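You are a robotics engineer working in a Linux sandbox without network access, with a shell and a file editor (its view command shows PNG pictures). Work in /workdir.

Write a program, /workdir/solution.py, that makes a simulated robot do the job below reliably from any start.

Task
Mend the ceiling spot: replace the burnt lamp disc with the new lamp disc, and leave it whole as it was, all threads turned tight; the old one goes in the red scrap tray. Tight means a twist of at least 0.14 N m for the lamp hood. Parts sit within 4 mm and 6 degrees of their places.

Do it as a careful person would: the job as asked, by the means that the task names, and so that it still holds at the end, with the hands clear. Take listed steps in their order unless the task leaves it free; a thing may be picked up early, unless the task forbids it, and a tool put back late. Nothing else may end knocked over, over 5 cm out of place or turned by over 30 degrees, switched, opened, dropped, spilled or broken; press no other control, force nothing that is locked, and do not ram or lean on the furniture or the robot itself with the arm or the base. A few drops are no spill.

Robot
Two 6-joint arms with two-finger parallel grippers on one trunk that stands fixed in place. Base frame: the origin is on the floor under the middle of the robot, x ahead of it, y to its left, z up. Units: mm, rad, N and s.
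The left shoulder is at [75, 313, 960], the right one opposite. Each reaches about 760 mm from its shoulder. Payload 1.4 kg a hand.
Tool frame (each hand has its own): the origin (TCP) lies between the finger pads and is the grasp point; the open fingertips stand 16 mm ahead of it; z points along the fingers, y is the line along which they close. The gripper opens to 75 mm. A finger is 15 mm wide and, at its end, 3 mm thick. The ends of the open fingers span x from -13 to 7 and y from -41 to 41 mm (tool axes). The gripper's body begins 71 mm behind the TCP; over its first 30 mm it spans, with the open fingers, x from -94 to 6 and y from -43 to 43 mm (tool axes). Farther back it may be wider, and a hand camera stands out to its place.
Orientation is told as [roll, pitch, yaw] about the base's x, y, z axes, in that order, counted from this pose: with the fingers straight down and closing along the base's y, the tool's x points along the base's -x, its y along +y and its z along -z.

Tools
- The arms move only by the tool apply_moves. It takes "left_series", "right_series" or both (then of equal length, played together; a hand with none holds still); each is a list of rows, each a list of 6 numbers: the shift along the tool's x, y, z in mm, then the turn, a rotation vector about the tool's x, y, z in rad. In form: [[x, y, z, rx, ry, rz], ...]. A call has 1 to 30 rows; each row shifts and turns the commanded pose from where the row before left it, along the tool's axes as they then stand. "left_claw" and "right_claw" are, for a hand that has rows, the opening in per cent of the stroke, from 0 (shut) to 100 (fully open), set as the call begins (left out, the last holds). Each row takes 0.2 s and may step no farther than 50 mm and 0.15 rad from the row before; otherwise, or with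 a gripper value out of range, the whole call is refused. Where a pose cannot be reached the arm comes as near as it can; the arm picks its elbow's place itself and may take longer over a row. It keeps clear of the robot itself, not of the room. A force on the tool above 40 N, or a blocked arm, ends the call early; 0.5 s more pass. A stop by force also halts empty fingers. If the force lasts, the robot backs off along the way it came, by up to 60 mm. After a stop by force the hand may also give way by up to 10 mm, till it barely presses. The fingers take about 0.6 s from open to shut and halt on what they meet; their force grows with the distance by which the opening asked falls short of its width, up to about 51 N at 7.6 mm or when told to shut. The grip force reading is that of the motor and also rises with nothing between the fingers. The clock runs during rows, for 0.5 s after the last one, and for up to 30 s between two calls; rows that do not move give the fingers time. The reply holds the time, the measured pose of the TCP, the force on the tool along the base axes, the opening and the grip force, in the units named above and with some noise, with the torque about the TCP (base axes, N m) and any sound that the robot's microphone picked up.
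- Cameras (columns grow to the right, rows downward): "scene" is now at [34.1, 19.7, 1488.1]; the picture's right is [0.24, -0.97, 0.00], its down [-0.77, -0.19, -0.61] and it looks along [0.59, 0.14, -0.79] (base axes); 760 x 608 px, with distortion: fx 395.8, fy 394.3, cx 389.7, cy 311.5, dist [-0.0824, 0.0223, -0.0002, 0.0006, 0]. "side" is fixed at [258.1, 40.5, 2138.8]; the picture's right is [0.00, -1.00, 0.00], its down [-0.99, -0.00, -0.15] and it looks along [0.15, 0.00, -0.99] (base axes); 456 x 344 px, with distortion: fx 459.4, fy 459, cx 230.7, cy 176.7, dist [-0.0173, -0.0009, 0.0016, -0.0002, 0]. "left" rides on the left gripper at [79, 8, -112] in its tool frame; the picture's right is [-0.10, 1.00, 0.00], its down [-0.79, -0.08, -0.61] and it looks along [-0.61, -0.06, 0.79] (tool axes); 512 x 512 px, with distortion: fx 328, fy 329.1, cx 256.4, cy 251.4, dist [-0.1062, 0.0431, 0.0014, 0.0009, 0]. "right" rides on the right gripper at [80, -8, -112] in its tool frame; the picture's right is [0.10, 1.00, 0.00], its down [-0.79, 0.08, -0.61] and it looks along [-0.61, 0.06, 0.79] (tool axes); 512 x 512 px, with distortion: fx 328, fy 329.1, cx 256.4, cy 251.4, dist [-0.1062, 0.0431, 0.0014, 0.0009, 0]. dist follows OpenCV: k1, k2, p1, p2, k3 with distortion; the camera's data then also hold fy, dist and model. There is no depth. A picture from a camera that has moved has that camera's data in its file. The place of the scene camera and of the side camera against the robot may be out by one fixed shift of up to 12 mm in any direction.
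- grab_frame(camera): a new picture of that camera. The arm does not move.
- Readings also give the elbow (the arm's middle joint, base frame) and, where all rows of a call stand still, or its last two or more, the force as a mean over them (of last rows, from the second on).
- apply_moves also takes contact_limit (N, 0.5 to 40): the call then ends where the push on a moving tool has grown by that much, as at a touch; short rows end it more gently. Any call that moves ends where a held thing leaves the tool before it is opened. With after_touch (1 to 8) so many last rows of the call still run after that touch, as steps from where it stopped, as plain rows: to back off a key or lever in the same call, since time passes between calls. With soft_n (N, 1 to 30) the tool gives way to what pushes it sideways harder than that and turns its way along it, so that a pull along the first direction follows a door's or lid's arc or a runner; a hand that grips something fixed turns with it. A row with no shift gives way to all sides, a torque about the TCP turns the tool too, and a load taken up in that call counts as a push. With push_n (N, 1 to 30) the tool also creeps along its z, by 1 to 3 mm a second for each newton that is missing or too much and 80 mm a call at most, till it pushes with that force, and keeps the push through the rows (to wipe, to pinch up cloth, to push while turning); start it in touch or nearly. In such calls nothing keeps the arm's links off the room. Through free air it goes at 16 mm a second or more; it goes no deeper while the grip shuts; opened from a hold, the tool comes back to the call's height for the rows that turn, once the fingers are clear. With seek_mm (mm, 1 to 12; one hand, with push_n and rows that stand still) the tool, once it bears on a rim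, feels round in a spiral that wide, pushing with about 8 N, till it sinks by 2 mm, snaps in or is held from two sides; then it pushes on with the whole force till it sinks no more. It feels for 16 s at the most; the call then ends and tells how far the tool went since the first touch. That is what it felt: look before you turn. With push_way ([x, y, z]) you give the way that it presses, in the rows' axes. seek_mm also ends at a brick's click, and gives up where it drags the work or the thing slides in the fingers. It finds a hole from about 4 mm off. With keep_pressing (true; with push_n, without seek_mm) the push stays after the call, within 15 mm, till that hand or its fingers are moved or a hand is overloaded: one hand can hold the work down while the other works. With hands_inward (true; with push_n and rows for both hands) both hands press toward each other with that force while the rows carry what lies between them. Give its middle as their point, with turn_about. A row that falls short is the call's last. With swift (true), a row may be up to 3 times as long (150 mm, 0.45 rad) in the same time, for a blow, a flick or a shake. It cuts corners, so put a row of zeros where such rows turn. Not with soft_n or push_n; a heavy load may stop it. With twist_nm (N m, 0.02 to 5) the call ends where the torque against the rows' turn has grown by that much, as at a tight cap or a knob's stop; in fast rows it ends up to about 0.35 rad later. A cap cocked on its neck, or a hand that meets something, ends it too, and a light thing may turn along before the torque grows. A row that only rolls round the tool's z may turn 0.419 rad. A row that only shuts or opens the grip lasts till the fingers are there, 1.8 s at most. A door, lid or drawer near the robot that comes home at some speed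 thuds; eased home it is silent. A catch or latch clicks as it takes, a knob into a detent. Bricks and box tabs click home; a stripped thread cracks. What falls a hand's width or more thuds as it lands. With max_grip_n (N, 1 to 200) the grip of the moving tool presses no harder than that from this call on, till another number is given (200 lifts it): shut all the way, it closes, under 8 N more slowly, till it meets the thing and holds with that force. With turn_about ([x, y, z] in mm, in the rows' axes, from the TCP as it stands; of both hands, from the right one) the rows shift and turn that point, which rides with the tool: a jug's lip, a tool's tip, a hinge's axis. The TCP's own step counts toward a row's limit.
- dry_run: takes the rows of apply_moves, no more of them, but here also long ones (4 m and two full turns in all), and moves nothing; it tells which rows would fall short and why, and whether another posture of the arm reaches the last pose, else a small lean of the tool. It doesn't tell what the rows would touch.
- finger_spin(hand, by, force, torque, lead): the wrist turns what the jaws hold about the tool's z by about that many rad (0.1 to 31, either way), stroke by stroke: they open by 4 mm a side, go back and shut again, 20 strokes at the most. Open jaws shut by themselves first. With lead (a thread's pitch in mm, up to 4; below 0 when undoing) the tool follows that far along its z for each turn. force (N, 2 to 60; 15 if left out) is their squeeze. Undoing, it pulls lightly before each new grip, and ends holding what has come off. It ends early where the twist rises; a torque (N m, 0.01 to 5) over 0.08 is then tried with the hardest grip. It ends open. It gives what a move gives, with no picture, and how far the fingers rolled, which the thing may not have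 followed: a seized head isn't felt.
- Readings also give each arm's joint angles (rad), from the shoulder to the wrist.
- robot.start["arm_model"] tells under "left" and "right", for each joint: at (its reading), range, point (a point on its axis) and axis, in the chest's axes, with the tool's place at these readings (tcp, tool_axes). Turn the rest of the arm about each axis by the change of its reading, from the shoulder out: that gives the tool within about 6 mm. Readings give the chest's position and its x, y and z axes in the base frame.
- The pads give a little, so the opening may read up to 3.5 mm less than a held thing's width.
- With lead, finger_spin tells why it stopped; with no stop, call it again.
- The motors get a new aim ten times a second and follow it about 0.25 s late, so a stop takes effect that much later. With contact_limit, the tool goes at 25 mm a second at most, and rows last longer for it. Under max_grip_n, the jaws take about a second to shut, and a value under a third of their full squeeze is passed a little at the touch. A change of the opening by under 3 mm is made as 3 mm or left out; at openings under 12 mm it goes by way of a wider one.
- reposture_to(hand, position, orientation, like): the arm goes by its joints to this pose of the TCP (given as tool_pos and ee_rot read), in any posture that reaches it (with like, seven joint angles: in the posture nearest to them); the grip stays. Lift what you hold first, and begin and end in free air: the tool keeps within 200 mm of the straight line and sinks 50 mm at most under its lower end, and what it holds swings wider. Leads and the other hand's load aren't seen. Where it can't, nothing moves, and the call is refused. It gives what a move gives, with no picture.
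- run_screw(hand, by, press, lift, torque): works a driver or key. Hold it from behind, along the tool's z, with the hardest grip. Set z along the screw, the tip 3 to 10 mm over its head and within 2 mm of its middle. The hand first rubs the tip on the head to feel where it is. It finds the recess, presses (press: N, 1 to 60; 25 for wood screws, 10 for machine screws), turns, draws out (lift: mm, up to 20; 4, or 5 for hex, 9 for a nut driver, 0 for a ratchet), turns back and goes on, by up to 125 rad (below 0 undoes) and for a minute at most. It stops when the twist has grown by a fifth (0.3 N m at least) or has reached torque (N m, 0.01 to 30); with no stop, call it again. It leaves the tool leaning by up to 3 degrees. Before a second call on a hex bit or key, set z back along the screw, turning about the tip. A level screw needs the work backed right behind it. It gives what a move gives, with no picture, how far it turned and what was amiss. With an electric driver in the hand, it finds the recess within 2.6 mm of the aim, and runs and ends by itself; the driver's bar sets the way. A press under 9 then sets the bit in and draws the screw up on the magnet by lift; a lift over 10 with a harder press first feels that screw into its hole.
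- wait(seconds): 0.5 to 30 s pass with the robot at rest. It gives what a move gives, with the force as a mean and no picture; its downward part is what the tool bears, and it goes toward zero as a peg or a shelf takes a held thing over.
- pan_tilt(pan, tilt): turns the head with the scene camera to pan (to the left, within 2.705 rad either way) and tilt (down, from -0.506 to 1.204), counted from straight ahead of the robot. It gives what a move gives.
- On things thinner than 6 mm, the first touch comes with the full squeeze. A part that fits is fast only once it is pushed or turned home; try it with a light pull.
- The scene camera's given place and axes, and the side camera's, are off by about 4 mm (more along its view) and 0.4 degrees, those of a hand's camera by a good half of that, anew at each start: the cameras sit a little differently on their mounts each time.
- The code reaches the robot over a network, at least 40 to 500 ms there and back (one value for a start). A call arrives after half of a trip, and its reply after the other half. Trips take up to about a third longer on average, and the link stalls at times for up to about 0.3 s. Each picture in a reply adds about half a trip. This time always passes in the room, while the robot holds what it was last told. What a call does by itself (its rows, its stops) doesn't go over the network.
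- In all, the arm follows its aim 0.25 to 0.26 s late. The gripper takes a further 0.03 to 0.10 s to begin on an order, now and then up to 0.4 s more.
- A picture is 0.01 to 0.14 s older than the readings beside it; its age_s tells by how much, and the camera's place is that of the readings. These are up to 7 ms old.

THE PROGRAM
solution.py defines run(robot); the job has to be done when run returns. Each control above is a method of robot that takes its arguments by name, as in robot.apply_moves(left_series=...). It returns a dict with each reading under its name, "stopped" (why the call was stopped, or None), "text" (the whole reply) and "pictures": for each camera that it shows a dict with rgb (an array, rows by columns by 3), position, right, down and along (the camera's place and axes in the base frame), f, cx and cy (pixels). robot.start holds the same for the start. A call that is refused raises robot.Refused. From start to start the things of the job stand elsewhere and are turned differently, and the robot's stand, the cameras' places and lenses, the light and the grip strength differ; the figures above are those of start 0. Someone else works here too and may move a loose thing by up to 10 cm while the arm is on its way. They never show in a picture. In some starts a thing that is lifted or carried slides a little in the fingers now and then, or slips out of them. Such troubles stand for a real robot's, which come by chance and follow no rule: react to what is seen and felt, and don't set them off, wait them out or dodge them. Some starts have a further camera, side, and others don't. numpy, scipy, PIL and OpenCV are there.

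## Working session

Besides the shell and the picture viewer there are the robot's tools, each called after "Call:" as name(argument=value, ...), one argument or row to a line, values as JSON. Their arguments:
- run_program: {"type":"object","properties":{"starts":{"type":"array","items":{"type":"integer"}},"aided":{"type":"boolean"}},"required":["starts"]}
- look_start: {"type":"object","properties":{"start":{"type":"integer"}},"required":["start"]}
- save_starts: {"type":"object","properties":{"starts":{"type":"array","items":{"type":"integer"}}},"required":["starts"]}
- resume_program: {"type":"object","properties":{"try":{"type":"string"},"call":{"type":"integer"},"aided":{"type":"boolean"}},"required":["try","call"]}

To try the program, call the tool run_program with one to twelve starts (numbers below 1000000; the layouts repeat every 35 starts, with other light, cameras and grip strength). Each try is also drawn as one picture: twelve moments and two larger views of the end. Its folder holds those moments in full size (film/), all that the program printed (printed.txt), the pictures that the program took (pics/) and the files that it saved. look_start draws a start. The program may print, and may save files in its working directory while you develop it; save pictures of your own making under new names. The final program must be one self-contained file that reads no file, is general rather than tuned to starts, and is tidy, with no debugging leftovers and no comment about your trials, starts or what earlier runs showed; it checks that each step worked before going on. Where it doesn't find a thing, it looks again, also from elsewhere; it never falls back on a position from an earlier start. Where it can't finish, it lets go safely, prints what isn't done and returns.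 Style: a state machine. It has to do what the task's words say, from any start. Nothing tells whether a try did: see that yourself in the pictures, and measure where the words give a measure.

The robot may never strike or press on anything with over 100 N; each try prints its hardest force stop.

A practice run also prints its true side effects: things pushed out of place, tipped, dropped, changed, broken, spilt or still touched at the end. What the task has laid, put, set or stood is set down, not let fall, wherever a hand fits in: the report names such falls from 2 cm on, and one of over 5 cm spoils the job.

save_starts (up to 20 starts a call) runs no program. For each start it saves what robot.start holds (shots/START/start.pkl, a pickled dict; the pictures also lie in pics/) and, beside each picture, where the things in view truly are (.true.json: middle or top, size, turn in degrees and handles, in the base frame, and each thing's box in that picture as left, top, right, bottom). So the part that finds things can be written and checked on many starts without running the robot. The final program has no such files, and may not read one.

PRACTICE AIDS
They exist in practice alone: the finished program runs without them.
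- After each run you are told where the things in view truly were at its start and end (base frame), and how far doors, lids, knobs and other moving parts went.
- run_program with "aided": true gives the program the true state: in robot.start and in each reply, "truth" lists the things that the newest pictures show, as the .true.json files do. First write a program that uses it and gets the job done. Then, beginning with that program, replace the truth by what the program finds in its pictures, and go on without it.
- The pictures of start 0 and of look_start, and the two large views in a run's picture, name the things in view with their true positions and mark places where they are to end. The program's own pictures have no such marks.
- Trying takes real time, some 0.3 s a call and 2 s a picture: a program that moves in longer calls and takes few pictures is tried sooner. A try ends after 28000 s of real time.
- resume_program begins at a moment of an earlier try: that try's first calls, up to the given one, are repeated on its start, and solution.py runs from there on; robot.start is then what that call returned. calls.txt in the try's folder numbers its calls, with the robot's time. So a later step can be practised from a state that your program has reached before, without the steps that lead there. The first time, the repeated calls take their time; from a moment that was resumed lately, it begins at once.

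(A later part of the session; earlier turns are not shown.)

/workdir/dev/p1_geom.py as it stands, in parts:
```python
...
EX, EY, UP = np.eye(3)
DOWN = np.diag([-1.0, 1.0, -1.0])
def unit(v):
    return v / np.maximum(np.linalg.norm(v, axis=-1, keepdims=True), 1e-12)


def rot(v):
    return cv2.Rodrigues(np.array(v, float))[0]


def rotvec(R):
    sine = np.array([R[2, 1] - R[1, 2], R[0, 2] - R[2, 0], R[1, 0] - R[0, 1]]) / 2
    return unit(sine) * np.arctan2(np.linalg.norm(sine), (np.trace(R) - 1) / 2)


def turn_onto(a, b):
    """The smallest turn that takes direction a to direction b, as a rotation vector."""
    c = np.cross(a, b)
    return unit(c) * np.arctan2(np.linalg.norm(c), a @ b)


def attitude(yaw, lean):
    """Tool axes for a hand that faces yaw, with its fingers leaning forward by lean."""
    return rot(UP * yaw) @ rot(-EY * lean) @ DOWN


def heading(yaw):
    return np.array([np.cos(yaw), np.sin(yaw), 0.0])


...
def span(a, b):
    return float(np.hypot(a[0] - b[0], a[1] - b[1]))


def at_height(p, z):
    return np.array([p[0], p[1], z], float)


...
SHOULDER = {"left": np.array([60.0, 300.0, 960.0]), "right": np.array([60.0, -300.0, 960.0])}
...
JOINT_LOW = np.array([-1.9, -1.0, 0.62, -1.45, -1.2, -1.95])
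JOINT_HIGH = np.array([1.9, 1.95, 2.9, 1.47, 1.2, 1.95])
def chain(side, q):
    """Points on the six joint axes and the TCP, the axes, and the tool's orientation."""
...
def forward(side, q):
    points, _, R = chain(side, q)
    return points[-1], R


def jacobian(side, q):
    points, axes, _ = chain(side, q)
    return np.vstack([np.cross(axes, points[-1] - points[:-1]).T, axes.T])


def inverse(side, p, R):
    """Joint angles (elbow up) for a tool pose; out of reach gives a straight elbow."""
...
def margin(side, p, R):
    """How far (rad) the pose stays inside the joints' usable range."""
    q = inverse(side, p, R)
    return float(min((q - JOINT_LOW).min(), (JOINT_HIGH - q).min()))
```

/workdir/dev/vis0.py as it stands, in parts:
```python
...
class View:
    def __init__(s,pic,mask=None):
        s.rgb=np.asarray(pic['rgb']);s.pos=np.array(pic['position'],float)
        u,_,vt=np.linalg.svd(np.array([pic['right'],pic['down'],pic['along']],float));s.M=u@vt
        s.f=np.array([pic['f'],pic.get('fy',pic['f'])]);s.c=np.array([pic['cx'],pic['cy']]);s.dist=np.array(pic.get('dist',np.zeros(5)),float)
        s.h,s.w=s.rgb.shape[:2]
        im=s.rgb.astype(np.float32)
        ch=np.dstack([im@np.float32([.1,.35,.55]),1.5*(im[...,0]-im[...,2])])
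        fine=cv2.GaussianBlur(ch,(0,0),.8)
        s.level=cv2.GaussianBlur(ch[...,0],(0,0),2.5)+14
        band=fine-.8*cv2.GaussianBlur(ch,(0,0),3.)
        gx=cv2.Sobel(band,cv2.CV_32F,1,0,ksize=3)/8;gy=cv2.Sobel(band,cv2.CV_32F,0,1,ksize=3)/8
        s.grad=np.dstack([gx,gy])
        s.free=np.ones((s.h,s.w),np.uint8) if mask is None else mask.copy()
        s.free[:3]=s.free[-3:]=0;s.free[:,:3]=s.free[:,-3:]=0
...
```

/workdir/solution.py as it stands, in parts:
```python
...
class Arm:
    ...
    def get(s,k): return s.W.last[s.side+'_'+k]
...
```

```bash
cd /workdir/dev; cat > p2_vision.py <<'E'
# ---------------------------------------------------------------- edge fitting

class Shape:
    """A round body, in mm from its foot.

    rims: (radius, height, contrast, side); contrast 1 is bright inside, -1 dark inside, 0 either.
    walls: (radius, low, high) cylinders whose silhouette shows.
    solids: (radius, low, high) cylinders that hide what is behind them.
    """

    def __init__(self, rims=(), walls=(), solids=()):
        self.rims, self.walls, self.solids = list(rims), list(walls), list(solids)

    def raised(self, dz):
        return Shape([(r, h + dz, c, s) for r, h, c, s in self.rims],
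                     [(r, a + dz, b + dz) for r, a, b in self.walls],
                     [(r, a + dz, b + dz) for r, a, b in self.solids])

    def __add__(self, other):
        return Shape(self.rims + other.rims, self.walls + other.walls, self.solids + other.solids)


class Body:
    """A shape at a place; a fit adds its quality (0 to 1) and its covariance."""

    def __init__(self, shape, foot, axis=UP, quality=0.0, cov=None):
        self.shape, self.foot, self.axis = shape, np.array(foot, float), np.array(axis, float)
        self.quality, self.cov = quality, cov

    def axes(self):
        across = unit(np.cross(self.axis, EX if abs(self.axis[0]) < 0.9 else EY))
        return np.array([across, np.cross(self.axis, across), self.axis])

    def point(self, height):
        return self.foot + height * self.axis

    def moved(self, shift):
        return Body(self.shape, self.foot + shift, self.axis)

    def hides(self, points, eye, grow=0.0):
        B = self.axes()
        X = (points - self.foot) @ B.T
        d = (eye - points) @ B.T
        rise = np.where(np.abs(d[:, 2]) < 1e-6, 1e-6, d[:, 2])
        nearest = -(X[:, :2] * d[:, :2]).sum(1) / np.maximum((d[:, :2] ** 2).sum(1), 1e-9)
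        hidden = np.zeros(len(X), bool)
        for r, low, high in self.shape.solids:
            a, b = (low - grow - X[:, 2]) / rise, (high + grow - X[:, 2]) / rise
            t0, t1 = np.maximum(np.minimum(a, b), 0), np.minimum(np.maximum(a, b), 1)
            t = np.clip(nearest, t0, t1)[:, None]
            hidden |= (t1 > t0) & (np.linalg.norm(X[:, :2] + t * d[:, :2], axis=1) < r + grow)
        return hidden


class View:
    """One picture with its camera, and the means to find bodies in it by their edges."""

    def __init__(self, picture):
        self.rgb = np.asarray(picture["rgb"])
        self.eye = np.array(picture["position"], float)
        u, _, vt = np.linalg.svd(np.array([picture[k] for k in ("right", "down", "along")], float))
        self.axes = u @ vt
        self.focal = np.array([picture["f"], picture.get("fy", picture["f"])])
        self.centre = np.array([picture["cx"], picture["cy"]])
        self.dist = np.array(picture.get("dist", np.zeros(5)), float)
        image = self.rgb.astype(np.float32)
        tones = np.dstack([image @ np.float32([0.1, 0.35, 0.55]), 1.5 * (image[..., 0] - image[..., 2])])
        self.light = cv2.GaussianBlur(tones[..., 0], (0, 0), 2.5) + 14
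        sharp = cv2.GaussianBlur(tones, (0, 0), 0.8) - 0.8 * cv2.GaussianBlur(tones, (0, 0), 3.0)
        self.slopes = np.dstack([cv2.Sobel(sharp, cv2.CV_32F, 1, 0), cv2.Sobel(sharp, cv2.CV_32F, 0, 1)]) / 8
        self.free = np.zeros(image.shape[:2], np.uint8)
        self.free[3:-3, 3:-3] = 1
        self.blockers = []

    def pixel(self, points):
        Y = (points - self.eye) @ self.axes.T
        depth = np.maximum(Y[..., 2], 1e-3)
        x, y = np.clip(Y[..., 0] / depth, -9, 9), np.clip(Y[..., 1] / depth, -9, 9)
        r = np.minimum(x * x + y * y, 2.5)
        k1, k2, p1, p2, k3 = self.dist
        gain = 1 + r * (k1 + r * (k2 + r * k3))
        return np.stack([x * gain + 2 * p1 * x * y + p2 * (r + 2 * x * x),
                         y * gain + p1 * (r + 2 * y * y) + 2 * p2 * x * y], -1) * self.focal + self.centre

    def ray(self, pixel):
        K = np.array([[self.focal[0], 0, self.centre[0]], [0, self.focal[1], self.centre[1]], [0, 0, 1]])
        x, y = cv2.undistortPoints(np.array(pixel, float).reshape(1, 1, 2), K, self.dist).ravel()
        return unit(np.array([x, y, 1.0]) @ self.axes)

    @staticmethod
    def sample(image, pixels, how=cv2.INTER_LINEAR):
        flat = pixels.reshape(-1, 2).astype(np.float32)
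        width = min(len(flat), 4096)
        grid = np.vstack([flat, np.zeros((-len(flat) % width, 2), np.float32)]).reshape(-1, width, 2)
        values = cv2.remap(image, grid, None, how).reshape((-1,) + image.shape[2:])
        return values[:len(flat)].reshape(pixels.shape[:-1] + image.shape[2:])

    def sees(self, pixels):
        return self.sample(self.free, pixels, cv2.INTER_NEAREST) > 0

    def edge(self, pixels, normals, contrast, how=cv2.INTER_LINEAR):
        g = self.sample(self.slopes, pixels, how)
        tone = g[..., 0] * normals[..., 0] + g[..., 2] * normals[..., 1]
        hue = g[..., 1] * normals[..., 0] + g[..., 3] * normals[..., 1]
        fall = np.where(contrast == 0, np.abs(tone), -contrast * tone)
        return np.hypot(np.maximum(fall, 0), hue * (fall > -0.3 * np.abs(hue)))

    def outline(self, body, spacing=3.0):
        """The body's visible edges: points, pixels, outward normals in the picture, contrast, number."""
        B = body.axes()
        eye = B @ (self.eye - body.foot)
        azimuth, off_axis = np.arctan2(eye[1], eye[0]), np.hypot(eye[0], eye[1])
        density = self.focal[0] / np.linalg.norm(eye) / spacing
        rows = []
        for k, (r, h, contrast, side) in enumerate(body.shape.rims):
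            turn = np.linspace(0, 2 * np.pi, int(np.clip(2 * np.pi * r * density, 20, 110)), endpoint=False)
            if side != "all":
                turn = turn[(np.cos(turn) * off_axis > r) == (side == "near")]
            c, s, one = np.cos(turn + azimuth), np.sin(turn + azimuth), np.ones(len(turn))
            rows.append(np.c_[r * c, r * s, h * one, -s, c, 0 * one, contrast * one, k * one])
        for k, (r, low, high) in enumerate(body.shape.walls, len(rows)):
            n = int(np.clip((high - low) * density * off_axis / np.linalg.norm(eye), 2, 40))
            for side in (-1, 1) if off_axis > 1.15 * r else ():
                x, y, _ = r * heading(azimuth + side * np.arccos(r / off_axis))
                rows.append([[x, y, z, 0, 0, side, 0, k] for z in np.linspace(low, high, n)])
        rows = np.vstack(rows)
        points = body.foot + rows[:, :3] @ B
        hidden = body.hides(points, self.eye)
        for blocker in self.blockers:
            hidden |= blocker.hides(points, self.eye, 2.0)
        points, rows = points[~hidden], rows[~hidden]
        pixels = self.pixel(points)
        along = unit(self.pixel(points + 0.1 * rows[:, 3:6] @ B) - pixels)
        return points, pixels, np.c_[-along[:, 1], along[:, 0]], rows[:, 6], rows[:, 7]

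    def sweep(self, body, reach):
        """Slides the outline over the picture, up to reach mm; gives the best score and place."""
        points, pixels, normals, contrast, _ = self.outline(body, 5.0)
        if len(points) < 8:
            return 0.0, body
        middle = points.mean(0)
        distance = np.linalg.norm(middle - self.eye)
        steps = np.ceil(min(reach * self.focal[0] / distance, 75) / 1.5)
        grid = np.arange(-steps, steps + 1) * 1.5
        shifts = np.stack(np.meshgrid(grid, grid), -1).reshape(-1, 1, 2)
        trial = pixels + shifts
        e = self.edge(trial, normals, contrast) / np.maximum(self.sample(self.light, trial), 14)
        score = np.where(self.sees(trial), e / (e + 0.05), 0.2).mean(1)
        best = score.argmax()
        place = self.eye + self.ray(self.pixel(middle) + shifts[best, 0]) * distance
        return float(score[best]), body.moved(place - middle)

    def offsets(self, points, pixels, normals, contrast, width):
        """For each outline point: the way to the picture's edge, its weight, and pixels per mm."""
        t = np.arange(-width - 1, width + 1.01, 0.5)
        line = pixels[:, None] + t[:, None] * normals[:, None]
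        along = np.c_[-normals[:, 1], normals[:, 0]][:, None]
        e = sum(self.edge(line + k * along, normals[:, None], contrast[:, None], cv2.INTER_CUBIC)
                for k in (-1, 0, 1)) / 3 / self.sample(self.light, pixels)[:, None]
        mid = e[:, 1:-1]
        merit = mid / (mid + 0.04) * ((mid >= e[:, :-2]) & (mid > e[:, 2:])) * np.exp(-0.5 * (t[1:-1] / width) ** 2)
        i, k = np.arange(len(e)), merit.argmax(1) + 1
        before, peak, after = e[i, k - 1], e[i, k], e[i, k + 1]
        way = t[k] + 0.25 * np.clip((before - after) / np.minimum(before - 2 * peak + after, -1e-9), -1, 1)
        weight = np.where(merit.max(1) > 0, peak**2 / (peak**2 + 0.025**2), 0)
        gain = np.stack([((self.pixel(points + 0.1 * b) - pixels) * normals).sum(1) * 10 for b in np.eye(3)], 1)
        return way, weight, gain

    def refine(self, start, prior, spread, widths=(5, 3, 2, 1.5, 1.5)):
        """Fits place and tilt to the edges; spread (across, height, tilt) ties it to the prior."""
        body = Body(start.shape, start.foot, start.axis)
        tie = np.diag(np.array(spread, float)[[0, 0, 1, 2, 2, 2]] ** -2)
        for width in widths:
            points, pixels, normals, contrast, _ = self.outline(body)
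            seen = self.sees(pixels) if len(points) else np.zeros(0, bool)
            if seen.sum() < 12:
                return Body(start.shape, start.foot, start.axis)
            way, weight, gain = self.offsets(points[seen], pixels[seen], normals[seen], contrast[seen], width)
            lever = np.cross(points[seen] - body.foot, gain)
            J = np.c_[gain, lever - np.outer(lever @ body.axis, body.axis)]
            pull = tie @ np.r_[prior.foot - body.foot, turn_onto(body.axis, prior.axis)]
            step = np.zeros(6)
            for scale in (width, width / 2, width / 3, max(width / 4, 0.4)):
                w = weight / (1 + ((way - J @ step) / scale) ** 2) ** 2 / 1.5**2
                information = J.T @ (J * w[:, None]) + tie
                step = np.linalg.solve(information, J.T @ (w * way) + pull)
            body = Body(body.shape, body.foot + step[:3], rot(step[3:]) @ body.axis)
        body.quality = float((weight * (np.abs(way - J @ step) < 0.9)).sum() / max(seen.sum(), 0.5 * len(seen)))
        body.cov = np.linalg.inv(information)
        return body

    def find(self, guess, reach, spread):
        """The best fit of a body within about reach mm of a guess."""
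        depth = unit(guess.foot - self.eye)
        nearer = [d for d in (0, -1, 1, -2, 2) if abs(d) * 8 <= min(reach, 2 * spread[1])]
        starts = sorted((self.sweep(guess.moved(depth * d * 8), reach) for d in nearer), key=lambda s: -s[0])
        return max((self.refine(start, guess, spread) for _, start in starts[:2]), key=lambda b: b.quality)


E
cat > p3_arm.py <<'E'
# ---------------------------------------------------------------- arm control

DEAD_BAND = np.array([6.0, 20.0, 16.0, 10.0, 11.0, 10.0]) / 1000
PLAY = np.array([3.2, 1.8, 0.7, 0.7, 2.0, 1.7]) / 1000
STIFFNESS = np.array([80.0, 80.0, 80.0, 10.0, 10.0, 10.0]) * 1000


class Trouble(Exception):
    """A step did not work out; the state machine decides what comes next."""


class Calibration:
    """Kalman filter for what lies between the motors' readings and the true hand and camera.

    State: joint offsets, joint flex under the hand's weight, the camera's shift and turn on
    its mount, and the foot of the upright thing that serves as the target.
    """

    def __init__(self, side):
        self.side = side
        self.x = np.zeros(21)
        self.x[9:11] = 0.008, 0.005
        sigma = [0.02] * 6 + [0, 0.001, 0.002, 0.008, 0.008, 0] + [2.0] * 3 + [0.003] * 3 + [0] * 3
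        self.P = np.diag(np.square(sigma))

    def weight_torque(self, q):
        points, axes, R = chain(self.side, q)
        return (np.cross(points[5] + 50 * R[:, 2] - points[:-1], -0.012 * UP) * axes).sum(1)

    def joint_error(self, q):
        return self.x[:6] + self.x[6:12] * self.weight_torque(q)

    def set_target(self, foot, across, height):
        self.x[18:] = foot
        self.P[18:], self.P[:, 18:] = 0, 0
        self.P[18:, 18:] = np.diag(np.square([across, across, height]))

    def sensitivity(self, q, eye, point):
        """How a thing that the camera sees at point shifts and turns with the state."""
        points, axes, R = chain(self.side, q)
        joints = np.vstack([np.cross(axes, point - points[:-1]).T, axes.T])
        mount = np.block([[R, np.cross(R.T, point - eye).T], [np.zeros((3, 3)), R]])
        return np.hstack([joints, joints * self.weight_torque(q), mount, -np.eye(6, 3)])

    def update(self, H, residual, noise, gate=40.0):
        S = H @ self.P @ H.T + noise
        if residual @ np.linalg.solve(S, residual) > gate:
            return False
        gain = np.linalg.solve(S, H @ self.P).T
        self.x = self.x + gain @ residual
        self.P = self.P - gain @ S @ gain.T
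        return True

    def observe(self, q, eye, body):
        residual = np.r_[self.x[18:] - body.foot, turn_onto(body.axis, UP)[:2]]
        noise = body.cov[:5, :5] + np.diag(np.square([0.5, 0.5, 0.5, 0.0015, 0.0015]))
        return self.update(self.sensitivity(q, eye, body.foot)[:5], residual, noise)


class Arm:
    """One arm, driven joint by joint so that friction and play can be allowed for.

    Poses given to it and taken from it are true ones, by its calibration.
    """

    def __init__(self, robot, side):
        self.robot, self.side = robot, side
        self.cal = Calibration(side)
        self.band = DEAD_BAND.copy()
        self.way, self.slack, self.load = np.zeros(6), np.zeros(6), np.zeros(6)
        self.doubt = np.array([np.diag([(0.6 * b) ** 2, (0.2 * b) ** 2]) for b in DEAD_BAND])
        self.read(robot.start)
        self.aim = self.motors.copy()

    def read(self, reply):
        roll, pitch, yaw = reply[self.side + "_ee_rot"]
        self.read_R = rot(UP * yaw) @ rot(EY * pitch) @ rot(EX * roll) @ DOWN
        self.read_p = np.array(reply[self.side + "_tool_pos"], float)
        self.motors = inverse(self.side, self.read_p, self.read_R)
        self.gap = reply[self.side + "_finger_gap"]
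        self.force = np.array(reply.get(self.side + "_mean force", reply[self.side + "_ft_force"]))
        self.torque = np.array(reply[self.side + "_ft_torque"])

    def joints(self):
        return self.motors + self.slack + self.cal.joint_error(self.motors)

    def pose(self):
        return forward(self.side, self.joints())

    def bearing(self, point):
        d = point - SHOULDER[self.side]
        return float(np.arctan2(d[1], d[0]))

    def look(self):
        view = View(self.robot.grab_frame(camera=self.side)["pictures"][self.side])
        p, R = self.pose()
        view.eye = p + R @ (self.read_R.T @ (view.eye - self.read_p) + self.cal.x[12:15])
        view.axes = view.axes @ (R @ rot(self.cal.x[15:18]) @ self.read_R.T).T
        view.blockers.append(Hand(p, R, self.gap))
        return view

    def send(self, aims, **options):
        """Plays joint aims as rows. Gives the reason if the robot did not carry them out."""
        rows, (p, R) = [], forward(self.side, self.aim)
        for start, end in zip([self.aim] + aims, aims):
            goal_p, goal_R = forward(self.side, end)
            n = int(max(np.linalg.norm(goal_p - p) / 46, np.linalg.norm(rotvec(R.T @ goal_R)) / 0.14)) + 1
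            for k in range(1, n + 1):
                next_p, next_R = forward(self.side, start + (end - start) * k / n)
                rows.append(np.r_[R.T @ (next_p - p), rotvec(R.T @ next_R)].tolist())
                p, R = next_p, next_R
        self.aim = aims[-1]
        for part in np.array_split(rows, -(-len(rows) // 30)):
            reply = self.robot.apply_moves(**{self.side + "_series": part.tolist()}, **options)
            self.read(reply)
            if reply["stopped"] or "out of reach" in reply["text"]:
                self.aim, self.way, self.load = self.motors.copy(), np.zeros(6), np.zeros(6)
                self.doubt[:, 0, 0] += self.band**2
                return reply["stopped"] or "out of reach"
        return None

    def follow(self, poses, press=0.0, twist=0.0, free=True, fine=False, **options):
        """Leads the hand through poses, pressing down (N) and twisting about the vertical (N m)."""
        before, lag = self.motors, self.aim - self.motors - self.load
        motors, slack, way, run, aims = before, self.slack, self.way, np.zeros(6), []
        wrench = np.array([0, 0, -press, 0, 0, 1000 * twist])
        for p, R in poses:
            q = inverse(self.side, p, R)
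            if (q < JOINT_LOW - 0.09).any() or (q > JOINT_HIGH + 0.06).any():
                raise Trouble("a pose is out of the %s arm's reach" % self.side)
            step = q - self.cal.joint_error(q) - motors - slack
            moving = np.abs(step) > (0.0005 if fine else 0.001) * np.array([1, 1, 1, 2, 2, 4])
            turned = moving & (np.sign(step) != way)
            way = np.where(moving, np.sign(step), way)
            run = np.where(turned, 0, run) + moving * np.abs(step)
            motors = np.where(moving, motors + slack + step + PLAY * way, motors)
            slack = np.where(moving, -PLAY * way, slack)
            lag = np.where(turned | (run > 0.02), way * self.band * (0.85 if fine else 1), lag)
            load = jacobian(self.side, q).T @ wrench / STIFFNESS
            aims.append(motors + lag + load)
        self.way, self.load = way, load
        stopped = self.send(aims + aims[-1:], **options)
        self.slack = np.where(run > 0.02, slack, np.clip(self.slack + before - self.motors, -PLAY, PLAY))
        if stopped:
            raise Trouble("the %s arm was stopped: %s" % (self.side, stopped))
        if free and not press and not twist:
            self.learn_friction(run > 0.015, np.abs(self.motors - before).max())

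    def learn_friction(self, moved, distance):
        """Updates, for joints that ran, where the command truly lies and how far they trail it."""
        self.doubt[:, 0, 0] += (0.004 * min(distance, 1.0)) ** 2 + 0.0005**2
        self.aim = self.aim.copy()
        for i in np.flatnonzero(moved):
            h, P = np.array([1.0, self.way[i]]), self.doubt[i]
            surprise = self.aim[i] - self.motors[i] - self.way[i] * self.band[i]
            gain = P @ h / (h @ P @ h + 0.003**2)
            self.aim[i] -= gain[0] * surprise
            self.band[i] = np.clip(self.band[i] + gain[1] * surprise, 0.4 * DEAD_BAND[i], 2 * DEAD_BAND[i])
            self.doubt[i] = P - np.outer(gain, h @ P)

    def route(self, waypoints, step, turn):
        poses, (p, R) = [], self.pose()
        for goal_p, goal_R in waypoints:
            w = rotvec(goal_R @ R.T)
            n = int(max(np.linalg.norm(goal_p - p) / step, np.linalg.norm(w) / turn)) + 1
            poses += [(p + (goal_p - p) * k / n, rot(w * k / n) @ R) for k in range(1, n + 1)]
            p, R = goal_p, goal_R
        return poses

    def move(self, *waypoints, step=28.0, turn=0.1, **options):
        self.follow(self.route(waypoints, step, turn), **options)

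    def settle(self, p, R, within=0.6, tries=5, **options):
        """Nudges the hand until it rests at the pose."""
        for _ in range(tries):
            now_p, now_R = self.pose()
            if np.linalg.norm(now_p - p) < within and np.linalg.norm(rotvec(R @ now_R.T)) < 0.012 * within:
                return True
            self.follow([(p, R)], fine=True, **options)
        return False

    def claw(self, opening, force=200):
        """Sets the fingers' opening (mm) and the most that they may press (N)."""
        before = self.motors
        options = {self.side + "_claw": min(100.0, opening / 0.75), "max_grip_n": force}
        stopped = self.send([self.aim], **options)
        self.slack = np.clip(self.slack + before - self.motors, -PLAY, PLAY)
        if stopped:
            raise Trouble("the %s arm was stopped: %s" % (self.side, stopped))


E
cat > p2b_tmp.py <<'E'
class Hand:
    def __init__(s,p,R,gap): pass
    def hides(s,points,eye,grow=0): return np.zeros(len(points),bool)
SPOT=Shape([(45.15,6.8,1,'all'),(28.2,113,1,'all'),(20.8,113,-1,'all'),(45,-1,0,'near'),(29.3,40.5,0,'near')],[(29,45,110)],[(27.8,8.5,112.),(44.3,0.5,6.)])
E
cat > devtools.py <<'E'
import pickle,time
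np.set_printoptions(precision=2,suppress=True,linewidth=170)
class Spy:
    """development wrapper around the robot: keeps truth and a log"""
    def __init__(s,robot):
        s._r=robot;s.start=robot.start;s.Refused=robot.Refused;s.truth=robot.start.get('truth');s.n=0;s.last=robot.start;s.log=[]
    def __getattr__(s,name):
        def f(**kw):
            r=getattr(s._r,name)(**kw);s.n+=1
            if 'truth' in r:s.truth=r['truth']
            if 'clock' in r:s.last=r
            extra=[l for l in r['text'].split('\n') if not l.startswith(('left_','right_','chest','head','clock','left joints','right joints','taken'))]
            if extra:print('  !',s.n,name,extra)
            return r
        return f
    def true(s,name):
        for t in s.truth or []:
            if t['name']==name:return t
    def foot(s,name):
        t=s.true(name);return np.array(t['centre'][:2]+[t['foot_top_z'][0]])
    def tell(s,tag=''):
        print('  T',tag,s.n,' | '.join('%s %d %d %d y%d t%d'%(t['name'].replace('spot lamp ','').replace('lamp ',''),*t['centre'],t['yaw'],t['tilt']) for t in s.truth or [] if 'centre' in t and not any(w in t['name'] for w in('leaflet','tray','pump','press','riser','spout','vent'))))
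def quick_cal(robot,A,foot,n=9):
    A.cal.set_target(foot,5,.5);rad=A.bearing(foot);far=max(0,(span(foot,SHOULDER[A.side])-440)/250)
    plan=[(0,.15,200),(0,0,160),(-.9,.1,175),(-.9,.45,150),(0,.5,150),(.9,.45,150),(.9,.1,175),(0,.25,150)]
    for dy,lean,h in plan:
        R=attitude(rad+dy,lean+far);p=foot+UP*h-heading(rad+dy)*(10+110*(lean+far))
        if margin(A.side,p,R)<0: print('skip');continue
        A.move((p,R));v=A.look();g=Body(SPOT,A.cal.x[18:]);b=v.find(g,25,(20,20,.08))
        ok=b.quality>.55 and A.cal.observe(A.joints(),v.eye,b)
        print('cal',round(b.quality,2),b.foot-g.foot,b.axis[:2]*1000,ok)
    print((A.cal.x[:12]*1000).round(),A.cal.x[12:15],A.cal.x[15:18]*1000,A.cal.x[18:],'band',A.band*1000)
E
cat > e5.py <<'E'
def run(robot):
    robot=Spy(robot);L=Arm(robot,'left');foot=robot.foot('spot lamp base')
    quick_cal(robot,L,foot);foot=L.cal.x[18:].copy();rad=L.bearing(foot)
    rng=np.random.default_rng(0);R=attitude(rad,.25);p0=foot+UP*145-heading(rad)*20
    for k in range(8):
        p=p0+rng.normal(0,[10,2,1][k%3],3)
        L.move((p,R));e=[L.pose()[0]-p]
        for j in range(4):
            if L.settle(p,R,.5,1):break
            e.append(L.pose()[0]-p)
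        v=L.look();b=v.find(Body(SPOT,foot),5,(5,5,.05))
        print([round(float(np.linalg.norm(x)),1) for x in e],e[-1],rotvec(R@L.pose()[1].T)*1000,'seen',b.foot-foot,b.axis[:2]*1000)
    # fingers
    d=robot.foot('new lamp disc');m=(d+foot)/2+heading(rad)*20
    L.move((at_height(m,900),attitude(rad+.8,.5)))
    for g in (75,57,47,25,0,75):
        L.claw(g);L.look();print('gap',g,L.gap,robot.n)
    L.move((foot+UP*150,R));L.move((foot+UP*95,R),step=12);L.settle(foot+UP*95,R);L.look();robot.tell()
    L.claw(0);L.look();robot.tell();p,R=L.pose();a0=L.aim.copy();m0=L.motors
    for f in(4,8,12,16,20,12,4,0):
        load=jacobian('left',L.joints()).T@np.array([0,0,-f,0,0,0])/STIFFNESS
        L.send([a0+load]*4);print(f,L.force,L.torque,(L.motors-m0)*1000,load*1000,L.pose()[0]-p)
    L.look();robot.tell()
E
cat p1_geom.py p2_vision.py p2b_tmp.py p3_arm.py devtools.py e5.py > ../solution.py
```

```text
(no output)
```

Call:
run_program(
  starts=[1],
  aided=true,
)

```text
start 1: the program crashed; ended at 15 s after 11 calls; force stops 0; side effects: none; picture: runs/008_start1/film.png
truly, at the start (base frame, mm): spot lamp base middle [350.0, 112.0, 769.0], turned -92.0 degrees; new lamp disc middle [260.0, 262.0, 749.0], turned -88.0 degrees; frosted lens middle [350.0, 112.0, 830.0], turned -92.0 degrees; louvre middle [350.0, 112.0, 841.0], turned -92.0 degrees; lamp hood middle [350.0, 112.0, 817.0], turned -92.0 degrees; red scrap tray top [474.0, -7.0, 744.0], turned -45.0 degrees; leaflet middle [468.0, 379.0, 873.0], turned -27.0 degrees; scrap tray middle [474.0, -7.0, 751.0], turned -45.0 degrees
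truly, at the end (base frame, mm): spot lamp base middle [350.0, 112.0, 769.0], turned -92.0 degrees; new lamp disc middle [260.0, 262.0, 749.0], turned -88.0 degrees; frosted lens middle [350.0, 112.0, 830.0], turned -92.0 degrees; louvre middle [350.0, 112.0, 841.0], turned -92.0 degrees; lamp hood middle [350.0, 112.0, 817.0], turned -92.0 degrees; red scrap tray top [474.0, -7.0, 744.0], turned -45.0 degrees; scrap tray middle [474.0, -7.0, 751.0], turned -45.0 degrees; leaflet middle [468.0, 379.0, 873.0], turned -27.0 degrees
cal 0.61 [ 2.44 -6.81  3.7 ] [-18.41  26.27] True
cal 0.64 [-1.36 -0.37  0.48] [-1.46  4.33] True
cal 0.61 [2.32 1.09 0.11] [4.7  1.59] True
cal 0.87 [-2.6  -0.96 -0.39] [ 1.32 -1.63] True
cal 0.93 [-1.25  0.76  1.28] [ 0.71 -4.92] True
  ! 11 apply_moves ['left hand out of reach, approached as far as the arm can: row 10 (row 10: the arm would meet the other arm; short by 5.0 mm and 0.087 rad)']
Traceback (most recent call last):
  File "solution.py", line 531, in run
    quick_cal(robot,L,foot);foot=L.cal.x[18:].copy();rad=L.bearing(foot)
    ~~~~~~~~~^^^^^^^^^^^^^^
  File "solution.py", line 525, in quick_cal
    A.move((p,R));v=A.look();g=Body(SPOT,A.cal.x[18:]);b=v.find(g,25,(20,20,.08))
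    ~~~~~~^^^^^^^
  File "solution.py", line 476, in move
    self.follow(self.route(waypoints, step, turn), **options)
    ~~~~~~~~~~~^^^^^^^^^^^^^^^^^^^^^^^^^^^^^^^^^^^^^^^^^^^^^^
  File "solution.py", line 450, in follow
    raise Trouble("the %s arm was stopped: %s" % (self.side, stopped))
<run_path>.Trouble: the left arm was stopped: out of reach
```

```bash
cd /workdir; cat $(ls -d runs/* | tail -1)/printed.txt | head -26
```

```text
cal 0.61 [ 2.44 -6.81  3.7 ] [-18.41  26.27] True
cal 0.64 [-1.36 -0.37  0.48] [-1.46  4.33] True
cal 0.61 [2.32 1.09 0.11] [4.7  1.59] True
cal 0.87 [-2.6  -0.96 -0.39] [ 1.32 -1.63] True
cal 0.93 [-1.25  0.76  1.28] [ 0.71 -4.92] True
  ! 11 apply_moves ['left hand out of reach, approached as far as the arm can: row 10 (row 10: the arm would meet the other arm; short by 5.0 mm and 0.087 rad)']
Traceback (most recent call last):
  File "solution.py", line 531, in run
    quick_cal(robot,L,foot);foot=L.cal.x[18:].copy();rad=L.bearing(foot)
    ~~~~~~~~~^^^^^^^^^^^^^^
  File "solution.py", line 525, in quick_cal
    A.move((p,R));v=A.look();g=Body(SPOT,A.cal.x[18:]);b=v.find(g,25,(20,20,.08))
    ~~~~~~^^^^^^^
  File "solution.py", line 476, in move
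    self.follow(self.route(waypoints, step, turn), **options)
    ~~~~~~~~~~~^^^^^^^^^^^^^^^^^^^^^^^^^^^^^^^^^^^^^^^^^^^^^^
  File "solution.py", line 450, in follow
    raise Trouble("the %s arm was stopped: %s" % (self.side, stopped))
<run_path>.Trouble: the left arm was stopped: out of reach
```

```bash
cd /workdir/dev; cat >> devtools.py <<'E'
def park(A):
    A.move((SHOULDER[A.side]+[200,30*np.sign(SHOULDER[A.side][1]),30],attitude(0,.1)))
E
sed -i "s/    quick_cal(robot,L,foot)/    park(Arm(robot,'right'));quick_cal(robot,L,foot)/" e5.py
cat p1_geom.py p2_vision.py p2b_tmp.py p3_arm.py devtools.py e5.py > ../solution.py
```

```text
(no output)
```

Call:
run_program(
  starts=[1],
)

```text
start 1: the program crashed; ended at 0 s after 0 calls; force stops 0; side effects: none; picture: runs/009_start1/film.png
truly, at the start (base frame, mm): spot lamp base middle [350.0, 112.0, 769.0], turned -92.0 degrees; new lamp disc middle [260.0, 262.0, 749.0], turned -88.0 degrees; frosted lens middle [350.0, 112.0, 830.0], turned -92.0 degrees; louvre middle [350.0, 112.0, 841.0], turned -92.0 degrees; lamp hood middle [350.0, 112.0, 817.0], turned -92.0 degrees; red scrap tray top [474.0, -7.0, 744.0], turned -45.0 degrees; leaflet middle [468.0, 379.0, 873.0], turned -27.0 degrees; scrap tray middle [474.0, -7.0, 751.0], turned -45.0 degrees
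truly, at the end (base frame, mm): spot lamp base middle [350.0, 112.0, 769.0], turned -92.0 degrees; new lamp disc middle [260.0, 262.0, 749.0], turned -88.0 degrees; frosted lens middle [350.0, 112.0, 830.0], turned -92.0 degrees; louvre middle [350.0, 112.0, 841.0], turned -92.0 degrees; lamp hood middle [350.0, 112.0, 817.0], turned -92.0 degrees; red scrap tray top [474.0, -7.0, 744.0], turned -45.0 degrees; leaflet middle [468.0, 379.0, 873.0], turned -27.0 degrees; scrap tray middle [474.0, -7.0, 751.0], turned -45.0 degrees
Traceback (most recent call last):
  File "solution.py", line 532, in run
    robot=Spy(robot);L=Arm(robot,'left');foot=robot.foot('spot lamp base')
                                              ~~~~~~~~~~^^^^^^^^^^^^^^^^^^
  File "solution.py", line 516, in foot
    t=s.true(name);return np.array(t['centre'][:2]+[t['foot_top_z'][0]])
                                   ~^^^^^^^^^^
TypeError: 'NoneType' object is not subscriptable
```

Call:
run_program(
  starts=[1],
  aided=true,
)

```text
start 1: the program ran to its end; ended at 101 s after 97 calls; force stops 0; side effects: spot hood is still touched; picture: runs/010_start1/film.png
truly, at the start (base frame, mm): spot lamp base middle [350.0, 112.0, 769.0], turned -92.0 degrees; new lamp disc middle [260.0, 262.0, 749.0], turned -88.0 degrees; frosted lens middle [350.0, 112.0, 830.0], turned -92.0 degrees; louvre middle [350.0, 112.0, 841.0], turned -92.0 degrees; lamp hood middle [350.0, 112.0, 817.0], turned -92.0 degrees; red scrap tray top [474.0, -7.0, 744.0], turned -45.0 degrees; leaflet middle [468.0, 379.0, 873.0], turned -27.0 degrees; scrap tray middle [474.0, -7.0, 751.0], turned -45.0 degrees
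truly, at the end (base frame, mm): spot lamp base middle [350.0, 112.0, 769.0], turned -92.0 degrees; new lamp disc middle [260.0, 262.0, 749.0], turned -88.0 degrees; frosted lens middle [350.0, 112.0, 830.0], turned -92.0 degrees; louvre middle [350.0, 112.0, 841.0], turned -92.0 degrees; lamp hood middle [350.0, 112.0, 817.0], turned -92.0 degrees; red scrap tray top [474.0, -7.0, 744.0], turned -45.0 degrees; scrap tray middle [474.0, -7.0, 751.0], turned -45.0 degrees; leaflet middle [468.0, 379.0, 873.0], turned -27.0 degrees
1 ] band [ 5.39 18.25 16.02 12.45 13.35 13.41]
[1.2, 1.4, 0.9, 1.0, 2.4] [-2.09 -0.09 -1.21] [ 1.4  -8.    3.91] seen [ 0.28 -0.25  0.68] [-3.    3.24]
[1.5, 1.2, 0.8, 1.5, 1.2] [-1.   -0.46 -0.41] [0.42 1.36 0.04] seen [ 0.26 -0.02  0.28] [-2.5   0.92]
[1.0, 1.3, 2.0, 1.0, 1.6] [-0.14 -0.4   1.58] [ 6.73  3.06 -1.8 ] seen [-0.02  0.12  0.94] [-4.18  2.7 ]
[4.3, 1.1, 1.8, 2.1, 1.7] [ 0.54  1.41 -0.82] [-1.06  2.74 -5.17] seen [ 0.33 -0.35  0.12] [-1.66  0.63]
[3.6, 2.7, 1.2, 2.5, 3.5] [ 0.67 -1.55  3.05] [ 7.36  3.7  -4.3 ] seen [ 0.13 -0.13  0.19] [-3.25  1.38]
[2.1, 2.0, 1.2, 1.2, 1.1] [0.07 0.45 1.02] [ 5.15  1.47 -3.11] seen [ 0.15 -0.46  0.52] [-4.18  2.6 ]
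[2.6, 4.0, 1.5, 1.2, 1.1] [-0.97  0.24 -0.34] [ 1.6  -3.83 -2.8 ] seen [-0.24  0.08  0.8 ] [-5.2   2.64]
[3.0, 1.9, 2.6, 1.9, 2.9] [ 2.01 -1.97  0.87] [ 5.13  3.38 -6.21] seen [-0.54  0.16  0.85] [-4.18  2.42]
gap 75 75.1 68
gap 57 57.1 70
gap 47 47.0 72
gap 25 24.9 74
gap 0 0.0 76
gap 75 75.1 78
  T  86 base 350 112 769 y-92 t0 | new disc 260 262 749 y-88 t0 | frosted lens 350 112 830 y-92 t0 | louvre 350 112 841 y-92 t0 | hood 350 112 817 y-92 t0
  T  88 base 350 112 769 y-92 t0 | new disc 260 262 749 y-88 t0 | frosted lens 350 112 830 y-92 t0 | louvre 350 112 841 y-92 t0 | hood 350 112 817 y-92 t0
4 [0.07 0.8  5.88] [ 0.09  0.02 -0.04] [0.01 1.31 0.23 0.45 0.01 0.01] [ 0.   16.19 11.68  7.22 -0.17  0.05] [-0.3   0.2  -0.49]
8 [0.4  0.54 9.94] [0.09 0.05 0.02] [ 0.17  2.51 -0.29  1.78  0.06  0.16] [ 0.   32.33 23.3  14.05 -0.35  0.09] [-0.5   0.4  -0.77]
12 [-0.04  0.38 13.75] [ 0.12  0.06 -0.02] [ 0.58  3.93 -0.2   2.28  0.17  0.56] [ 0.   48.46 34.86 20.5  -0.53  0.14] [-0.71  0.69 -1.26]
16 [ 0.56  0.31 17.5 ] [ 0.16  0.03 -0.04] [0.91 3.89 1.25 0.88 0.26 0.87] [ 0.   64.55 46.35 26.55 -0.7   0.19] [-0.81  0.89 -1.56]
20 [-0.11  0.47 20.97] [ 0.13  0.02 -0.02] [-0.13  4.45  2.66 -0.12 -0.02 -0.13] [ 0.   80.64 57.89 33.19 -0.88  0.23] [-1.3   0.79 -2.05]
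12 [-0.81  0.28 16.27] [ 0.13 -0.03 -0.04] [ 0.34  3.91 -0.63  2.73  0.11  0.32] [ 0.   48.33 34.66 19.63 -0.53  0.14] [-0.7   0.6  -1.16]
4 [-0.8   0.53  9.26] [ 0.   -0.02 -0.02] [ 0.25  1.3  -0.2   0.9   1.07  0.24] [ 0.   16.14 11.59  6.64 -0.18  0.05] [-0.3   0.1  -0.39]
0 [-0.06  0.96  4.99] [-0.05  0.01 -0.06] [ 0.24  0.19 -0.25  0.07  1.07  0.23] [0. 0. 0. 0. 0. 0.] [ 0.  -0.1 -0. ]
  T  97 base 350 112 769 y-92 t0 | new disc 260 262 749 y-88 t0 | frosted lens 350 112 830 y-92 t0 | louvre 350 112 841 y-92 t0 | hood 350 112 817 y-92 t0
```

```bash
cd /workdir; cat $(ls -d runs/* | tail -1)/printed.txt | head -20; ls $(ls -d runs/* | tail -1)/pics/*png | tail -10
```

```text
cal 0.61 [ 1.72 -7.28  3.95] [-17.26  28.93] True
cal 0.62 [-0.38 -0.19  0.29] [-3.27  2.1 ] True
cal 0.62 [ 2.49  1.71 -0.04] [3.73 0.6 ] True
cal 0.87 [-2.25 -0.76 -0.31] [ 0.48 -2.1 ] True
cal 0.92 [-0.81  0.85  1.44] [ 0.03 -4.46] True
cal 0.86 [-1.46  0.03  0.76] [0.29 0.6 ] True
cal 0.53 [-0.31  0.81 -0.56] [-1.21 -0.89] False
cal 0.7 [ 0.43 -0.29 -0.39] [-1.33 -0.92] True
[  1.   7.  -3.  22. -12.  -2.   0.   0.   1.   3.   8.   0.] [-2.86 -0.7   1.13] [-1.75  1.19  0.17] [347.32 113.19 740.1 ] band [ 5.39 18.25 16.02 12.45 13.35 13.41]
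[1.2, 1.4, 0.9, 1.0, 2.4] [-2.09 -0.09 -1.21] [ 1.4  -8.    3.91] seen [ 0.28 -0.25  0.68] [-3.    3.24]
[1.5, 1.2, 0.8, 1.5, 1.2] [-1.   -0.46 -0.41] [0.42 1.36 0.04] seen [ 0.26 -0.02  0.28] [-2.5   0.92]
[1.0, 1.3, 2.0, 1.0, 1.6] [-0.14 -0.4   1.58] [ 6.73  3.06 -1.8 ] seen [-0.02  0.12  0.94] [-4.18  2.7 ]
[4.3, 1.1, 1.8, 2.1, 1.7] [ 0.54  1.41 -0.82] [-1.06  2.74 -5.17] seen [ 0.33 -0.35  0.12] [-1.66  0.63]
[3.6, 2.7, 1.2, 2.5, 3.5] [ 0.67 -1.55  3.05] [ 7.36  3.7  -4.3 ] seen [ 0.13 -0.13  0.19] [-3.25  1.38]
[2.1, 2.0, 1.2, 1.2, 1.1] [0.07 0.45 1.02] [ 5.15  1.47 -3.11] seen [ 0.15 -0.46  0.52] [-4.18  2.6 ]
[2.6, 4.0, 1.5, 1.2, 1.1] [-0.97  0.24 -0.34] [ 1.6  -3.83 -2.8 ] seen [-0.24  0.08  0.8 ] [-5.2   2.64]
[3.0, 1.9, 2.6, 1.9, 2.9] [ 2.01 -1.97  0.87] [ 5.13  3.38 -6.21] seen [-0.54  0.16  0.85] [-4.18  2.42]
gap 75 75.1 68
gap 57 57.1 70
gap 47 47.0 72
runs/010_start1/pics/077_left.png
runs/010_start1/pics/080_left.png
runs/010_start1/pics/082_left.png
runs/010_start1/pics/085_left.png
runs/010_start1/pics/087_left.png
runs/010_start1/pics/089_left.png
runs/010_start1/pics/092_left.png
runs/010_start1/pics/101_left.png
runs/010_start1/pics/104_left.png
runs/010_start1/pics/115_left.png
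```

```bash
cd /workdir/dev; cat > e6.py <<'E'
def run(robot):
    robot=Spy(robot);L=Arm(robot,'left');park(Arm(robot,'right'))
    L.move((np.array([380,130,900.]),attitude(-.5,.25)));L.move((np.array([390,120,910.]),attitude(-.45,.3)))
    a0=L.aim.copy();m0=L.motors.copy();L.send([a0]*3);rng=np.random.default_rng(0)
    np.set_printoptions(precision=1)
    c=a0-L.way*L.band;w=L.way.copy();print(w)
    print('all joints on, 1.5 mrad steps')
    for k in range(1,15):
        L.send([a0+w*k*.0015]*2);print(k*1.5,(L.motors-m0)*w*1000)
    print('dither')
    for name,amp in(('a',[1.6,-1.4,1.2,-1,.8,-.6,.4,-.2,0,0]),('b',[1.5,1.5,-1.2,-1.2,1,1,-.8,-.8,.6,.6,-.4,-.4,0,0]),('c',[1.5,-1.4,1.3,-1.2,1.1,-1,.9,-.8,.7,-.6,.5,-.4,.3,-.2,.1,0,0])):
        E=[]
        for k in range(8):
            t=c+rng.normal(0,.004,6)
            L.send([t+w*L.band*a for a in amp]);E.append((L.motors-t)*1000)
        E=np.array(E);print(name,E.mean(0),E.std(0))
E
cat p1_geom.py p2_vision.py p2b_tmp.py p3_arm.py devtools.py e6.py > ../solution.py
```

```text
(no output)
```

Call:
run_program(
  starts=[1],
  aided=true,
)

```text
start 1: the program ran to its end; ended at 103 s after 42 calls; force stops 0; side effects: none; picture: runs/011_start1/film.png
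truly, at the start (base frame, mm): spot lamp base middle [350.0, 112.0, 769.0], turned -92.0 degrees; new lamp disc middle [260.0, 262.0, 749.0], turned -88.0 degrees; frosted lens middle [350.0, 112.0, 830.0], turned -92.0 degrees; louvre middle [350.0, 112.0, 841.0], turned -92.0 degrees; lamp hood middle [350.0, 112.0, 817.0], turned -92.0 degrees; red scrap tray top [474.0, -7.0, 744.0], turned -45.0 degrees; leaflet middle [468.0, 379.0, 873.0], turned -27.0 degrees; scrap tray middle [474.0, -7.0, 751.0], turned -45.0 degrees
truly, at the end (base frame, mm): spot lamp base middle [350.0, 112.0, 769.0], turned -92.0 degrees; new lamp disc middle [260.0, 262.0, 749.0], turned -88.0 degrees; frosted lens middle [350.0, 112.0, 830.0], turned -92.0 degrees; louvre middle [350.0, 112.0, 841.0], turned -92.0 degrees; lamp hood middle [350.0, 112.0, 817.0], turned -92.0 degrees; red scrap tray top [474.0, -7.0, 744.0], turned -45.0 degrees; scrap tray middle [474.0, -7.0, 751.0], turned -45.0 degrees; leaflet middle [468.0, 379.0, 873.0], turned -27.0 degrees
[-1. -1. -1. -1. -1. -1.]
all joints on, 1.5 mrad steps
1.5 [ 0.3 -0.8  2.2 -1.5  0.7  2.2]
3.0 [1.3 0.2 1.4 4.4 0.7 1.2]
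4.5 [ 6.9 -0.1  3.3  5.4  6.3  8.2]
6.0 [9.4 0.7 2.4 7.3 9.6 8.7]
7.5 [ 8.6  1.9  5.3 11.4  7.8 10.7]
9.0 [12.9  3.5  4.9 14.   9.8  9.9]
10.5 [14.4  3.8  5.1 15.1 15.7 15. ]
12.0 [13.9  6.5  6.6 20.1 14.2 14.3]
13.5 [13.9  6.6  6.7 20.9 14.2 14.3]
15.0 [20.5  5.2 13.7 19.8 20.2 21.3]
16.5 [20.9 11.7 16.9 24.1 22.4 21.3]
18.0 [20.6 13.  15.1 26.6 21.4 21. ]
19.5 [20.9 13.3 18.8 26.6 21.8 21.2]
21.0 [22.  13.4 21.8 26.4 22.9 25.8]
dither
a [ 1.2 -8.3 -1.3 -3.4 -1.1 -2.2] [2.2 3.1 3.  4.  2.4 1.2]
b [ 4.7  1.   1.7 -1.1  1.8  2. ] [1.6 4.7 4.5 2.6 1.6 1.8]
c [ 3.3  1.7 -0.4  2.2  1.7  1.5] [1.8 3.4 3.  4.2 1.8 2.2]
```

```bash
cd /workdir/dev; cat > e6.py <<'E'
def run(robot):
    robot=Spy(robot);L=Arm(robot,'left');park(Arm(robot,'right'))
    L.move((np.array([380,130,900.]),attitude(-.5,.25)));L.move((np.array([390,120,910.]),attitude(-.45,.3)))
    a0=L.aim.copy();m0=L.motors.copy();L.send([a0]*3);rng=np.random.default_rng(0)
    np.set_printoptions(precision=1)
    c=a0-L.way*L.band;w=L.way.copy();p0=L.read_p
    def jq(): return np.delete(np.array(robot.last['left_joint angles']),2)*[-1,1,1,1,1,1]
    for j in (0,1):
      a0=L.aim.copy();j0=jq();p0=L.read_p;o=[];o2=[]
      for k in range(1,21):
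        L.send([a0+w*np.eye(6)[j]*k*.001]*2);o.append((jq()-j0)[j]*w[j]*1000);o2.append(np.linalg.norm(L.read_p-p0))
      print(j,np.array(o),np.array(o2),(jq()-j0)*1000)
    for name,n in(('fast',2),('mid',6),('slow',16)):
        E=[]
        for k in list(range(8)):
            t=c+w*.001*max(0,k-2)
            L.send([t-w*(L.band+.02)]*2+[t+w*(L.band-.02*(1-(i+1)/n)) for i in range(n)]+[t+w*L.band]);E.append(L.read_p-forward('left',t)[0])
        print(name,np.array(E).T)
E
cat p1_geom.py p2_vision.py p2b_tmp.py p3_arm.py devtools.py e6.py > ../solution.py
```

```text
(no output)
```

Call:
run_program(
  starts=[1],
  aided=true,
)

```text
start 1: the program ran to its end; ended at 122 s after 68 calls; force stops 0; side effects: none; picture: runs/012_start1/film.png
truly, at the start (base frame, mm): spot lamp base middle [350.0, 112.0, 769.0], turned -92.0 degrees; new lamp disc middle [260.0, 262.0, 749.0], turned -88.0 degrees; frosted lens middle [350.0, 112.0, 830.0], turned -92.0 degrees; louvre middle [350.0, 112.0, 841.0], turned -92.0 degrees; lamp hood middle [350.0, 112.0, 817.0], turned -92.0 degrees; red scrap tray top [474.0, -7.0, 744.0], turned -45.0 degrees; leaflet middle [468.0, 379.0, 873.0], turned -27.0 degrees; scrap tray middle [474.0, -7.0, 751.0], turned -45.0 degrees
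truly, at the end (base frame, mm): spot lamp base middle [350.0, 112.0, 769.0], turned -92.0 degrees; new lamp disc middle [260.0, 262.0, 749.0], turned -88.0 degrees; frosted lens middle [350.0, 112.0, 830.0], turned -92.0 degrees; louvre middle [350.0, 112.0, 841.0], turned -92.0 degrees; lamp hood middle [350.0, 112.0, 817.0], turned -92.0 degrees; red scrap tray top [474.0, -7.0, 744.0], turned -45.0 degrees; scrap tray middle [474.0, -7.0, 751.0], turned -45.0 degrees; leaflet middle [468.0, 379.0, 873.0], turned -27.0 degrees
0 [-0.  4.  4.  5.  7.  7.  9.  9. 12. 12. 16. 16. 16. 16. 18. 18. 19. 19. 19. 23.] [0.3 1.7 1.9 2.4 3.  3.2 4.1 4.3 5.  5.1 6.5 6.6 6.7 6.9 7.  7.4 8.5 8.7 8.8 9.5] [-23.  -4.  -7.  -5.   3.   5.]
1 [-0. -0. -0. -0. -0. -0. -0.  1.  1.  1.  1.  1.  1.  1.  7.  7.  7.  8.  8.  8.] [0.1 0.1 0.4 0.5 0.8 0.9 1.  1.2 1.4 1.4 1.5 1.8 2.  2.2 4.3 4.4 4.5 4.5 4.6 4.7] [-2. -8. -4. -2.  0.  0.]
fast [[ 3.7  2.1  3.6  4.3  2.8  3.6  3.   3.4]
 [-0.6 -0.5 -0.1 -0.5 -0.7  0.1 -0.3 -2.1]
 [ 0.2  0.5 -0.4  1.2  0.5  0.3 -2.5 -0.4]]
mid [[ 3.3  1.9  2.4  1.5  1.   1.8  1.9  1.9]
 [-0.9 -0.8 -0.8 -0.2 -0.1 -1.2 -1.8 -1.1]
 [-0.4 -1.  -2.4 -1.4 -1.6 -2.7 -1.  -1.2]]
slow [[ 0.1 -0.5 -0.7  0.9 -1.7 -1.3 -2.5 -3.5]
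 [-0.3 -1.2 -0.8 -1.4 -1.4 -2.7 -3.8 -4.2]
 [-2.1 -1.  -1.5  0.7 -0.4  1.2  0.8  0.6]]
```

```bash
cd /workdir; python3 -c "
from PIL import Image,ImageDraw
import numpy as np
M=Image.new('RGB',(2048,1400))
for k,f in enumerate(['077','082','087','104']):
    im=Image.open('runs/010_start1/pics/'+f+'_left.png')
    im=Image.fromarray((255*(np.array(im)/255.)**.55).astype('uint8')).crop((0,130,512,480)).resize((1024,700),Image.BICUBIC)
    d=ImageDraw.Draw(im)
    for x in range(0,512,50):
        for y in range(150,480,50): d.point((2*x,2*(y-130)),fill=(0,255,0));d.text((2*x+2,2*(y-130)),f'{x},{y}' if x%100==0 else '+',fill=(0,255,0))
    M.paste(im,(k%2*1024,k//2*700))
M.save('pics/m.png')
"
```

```text
(no output)
```

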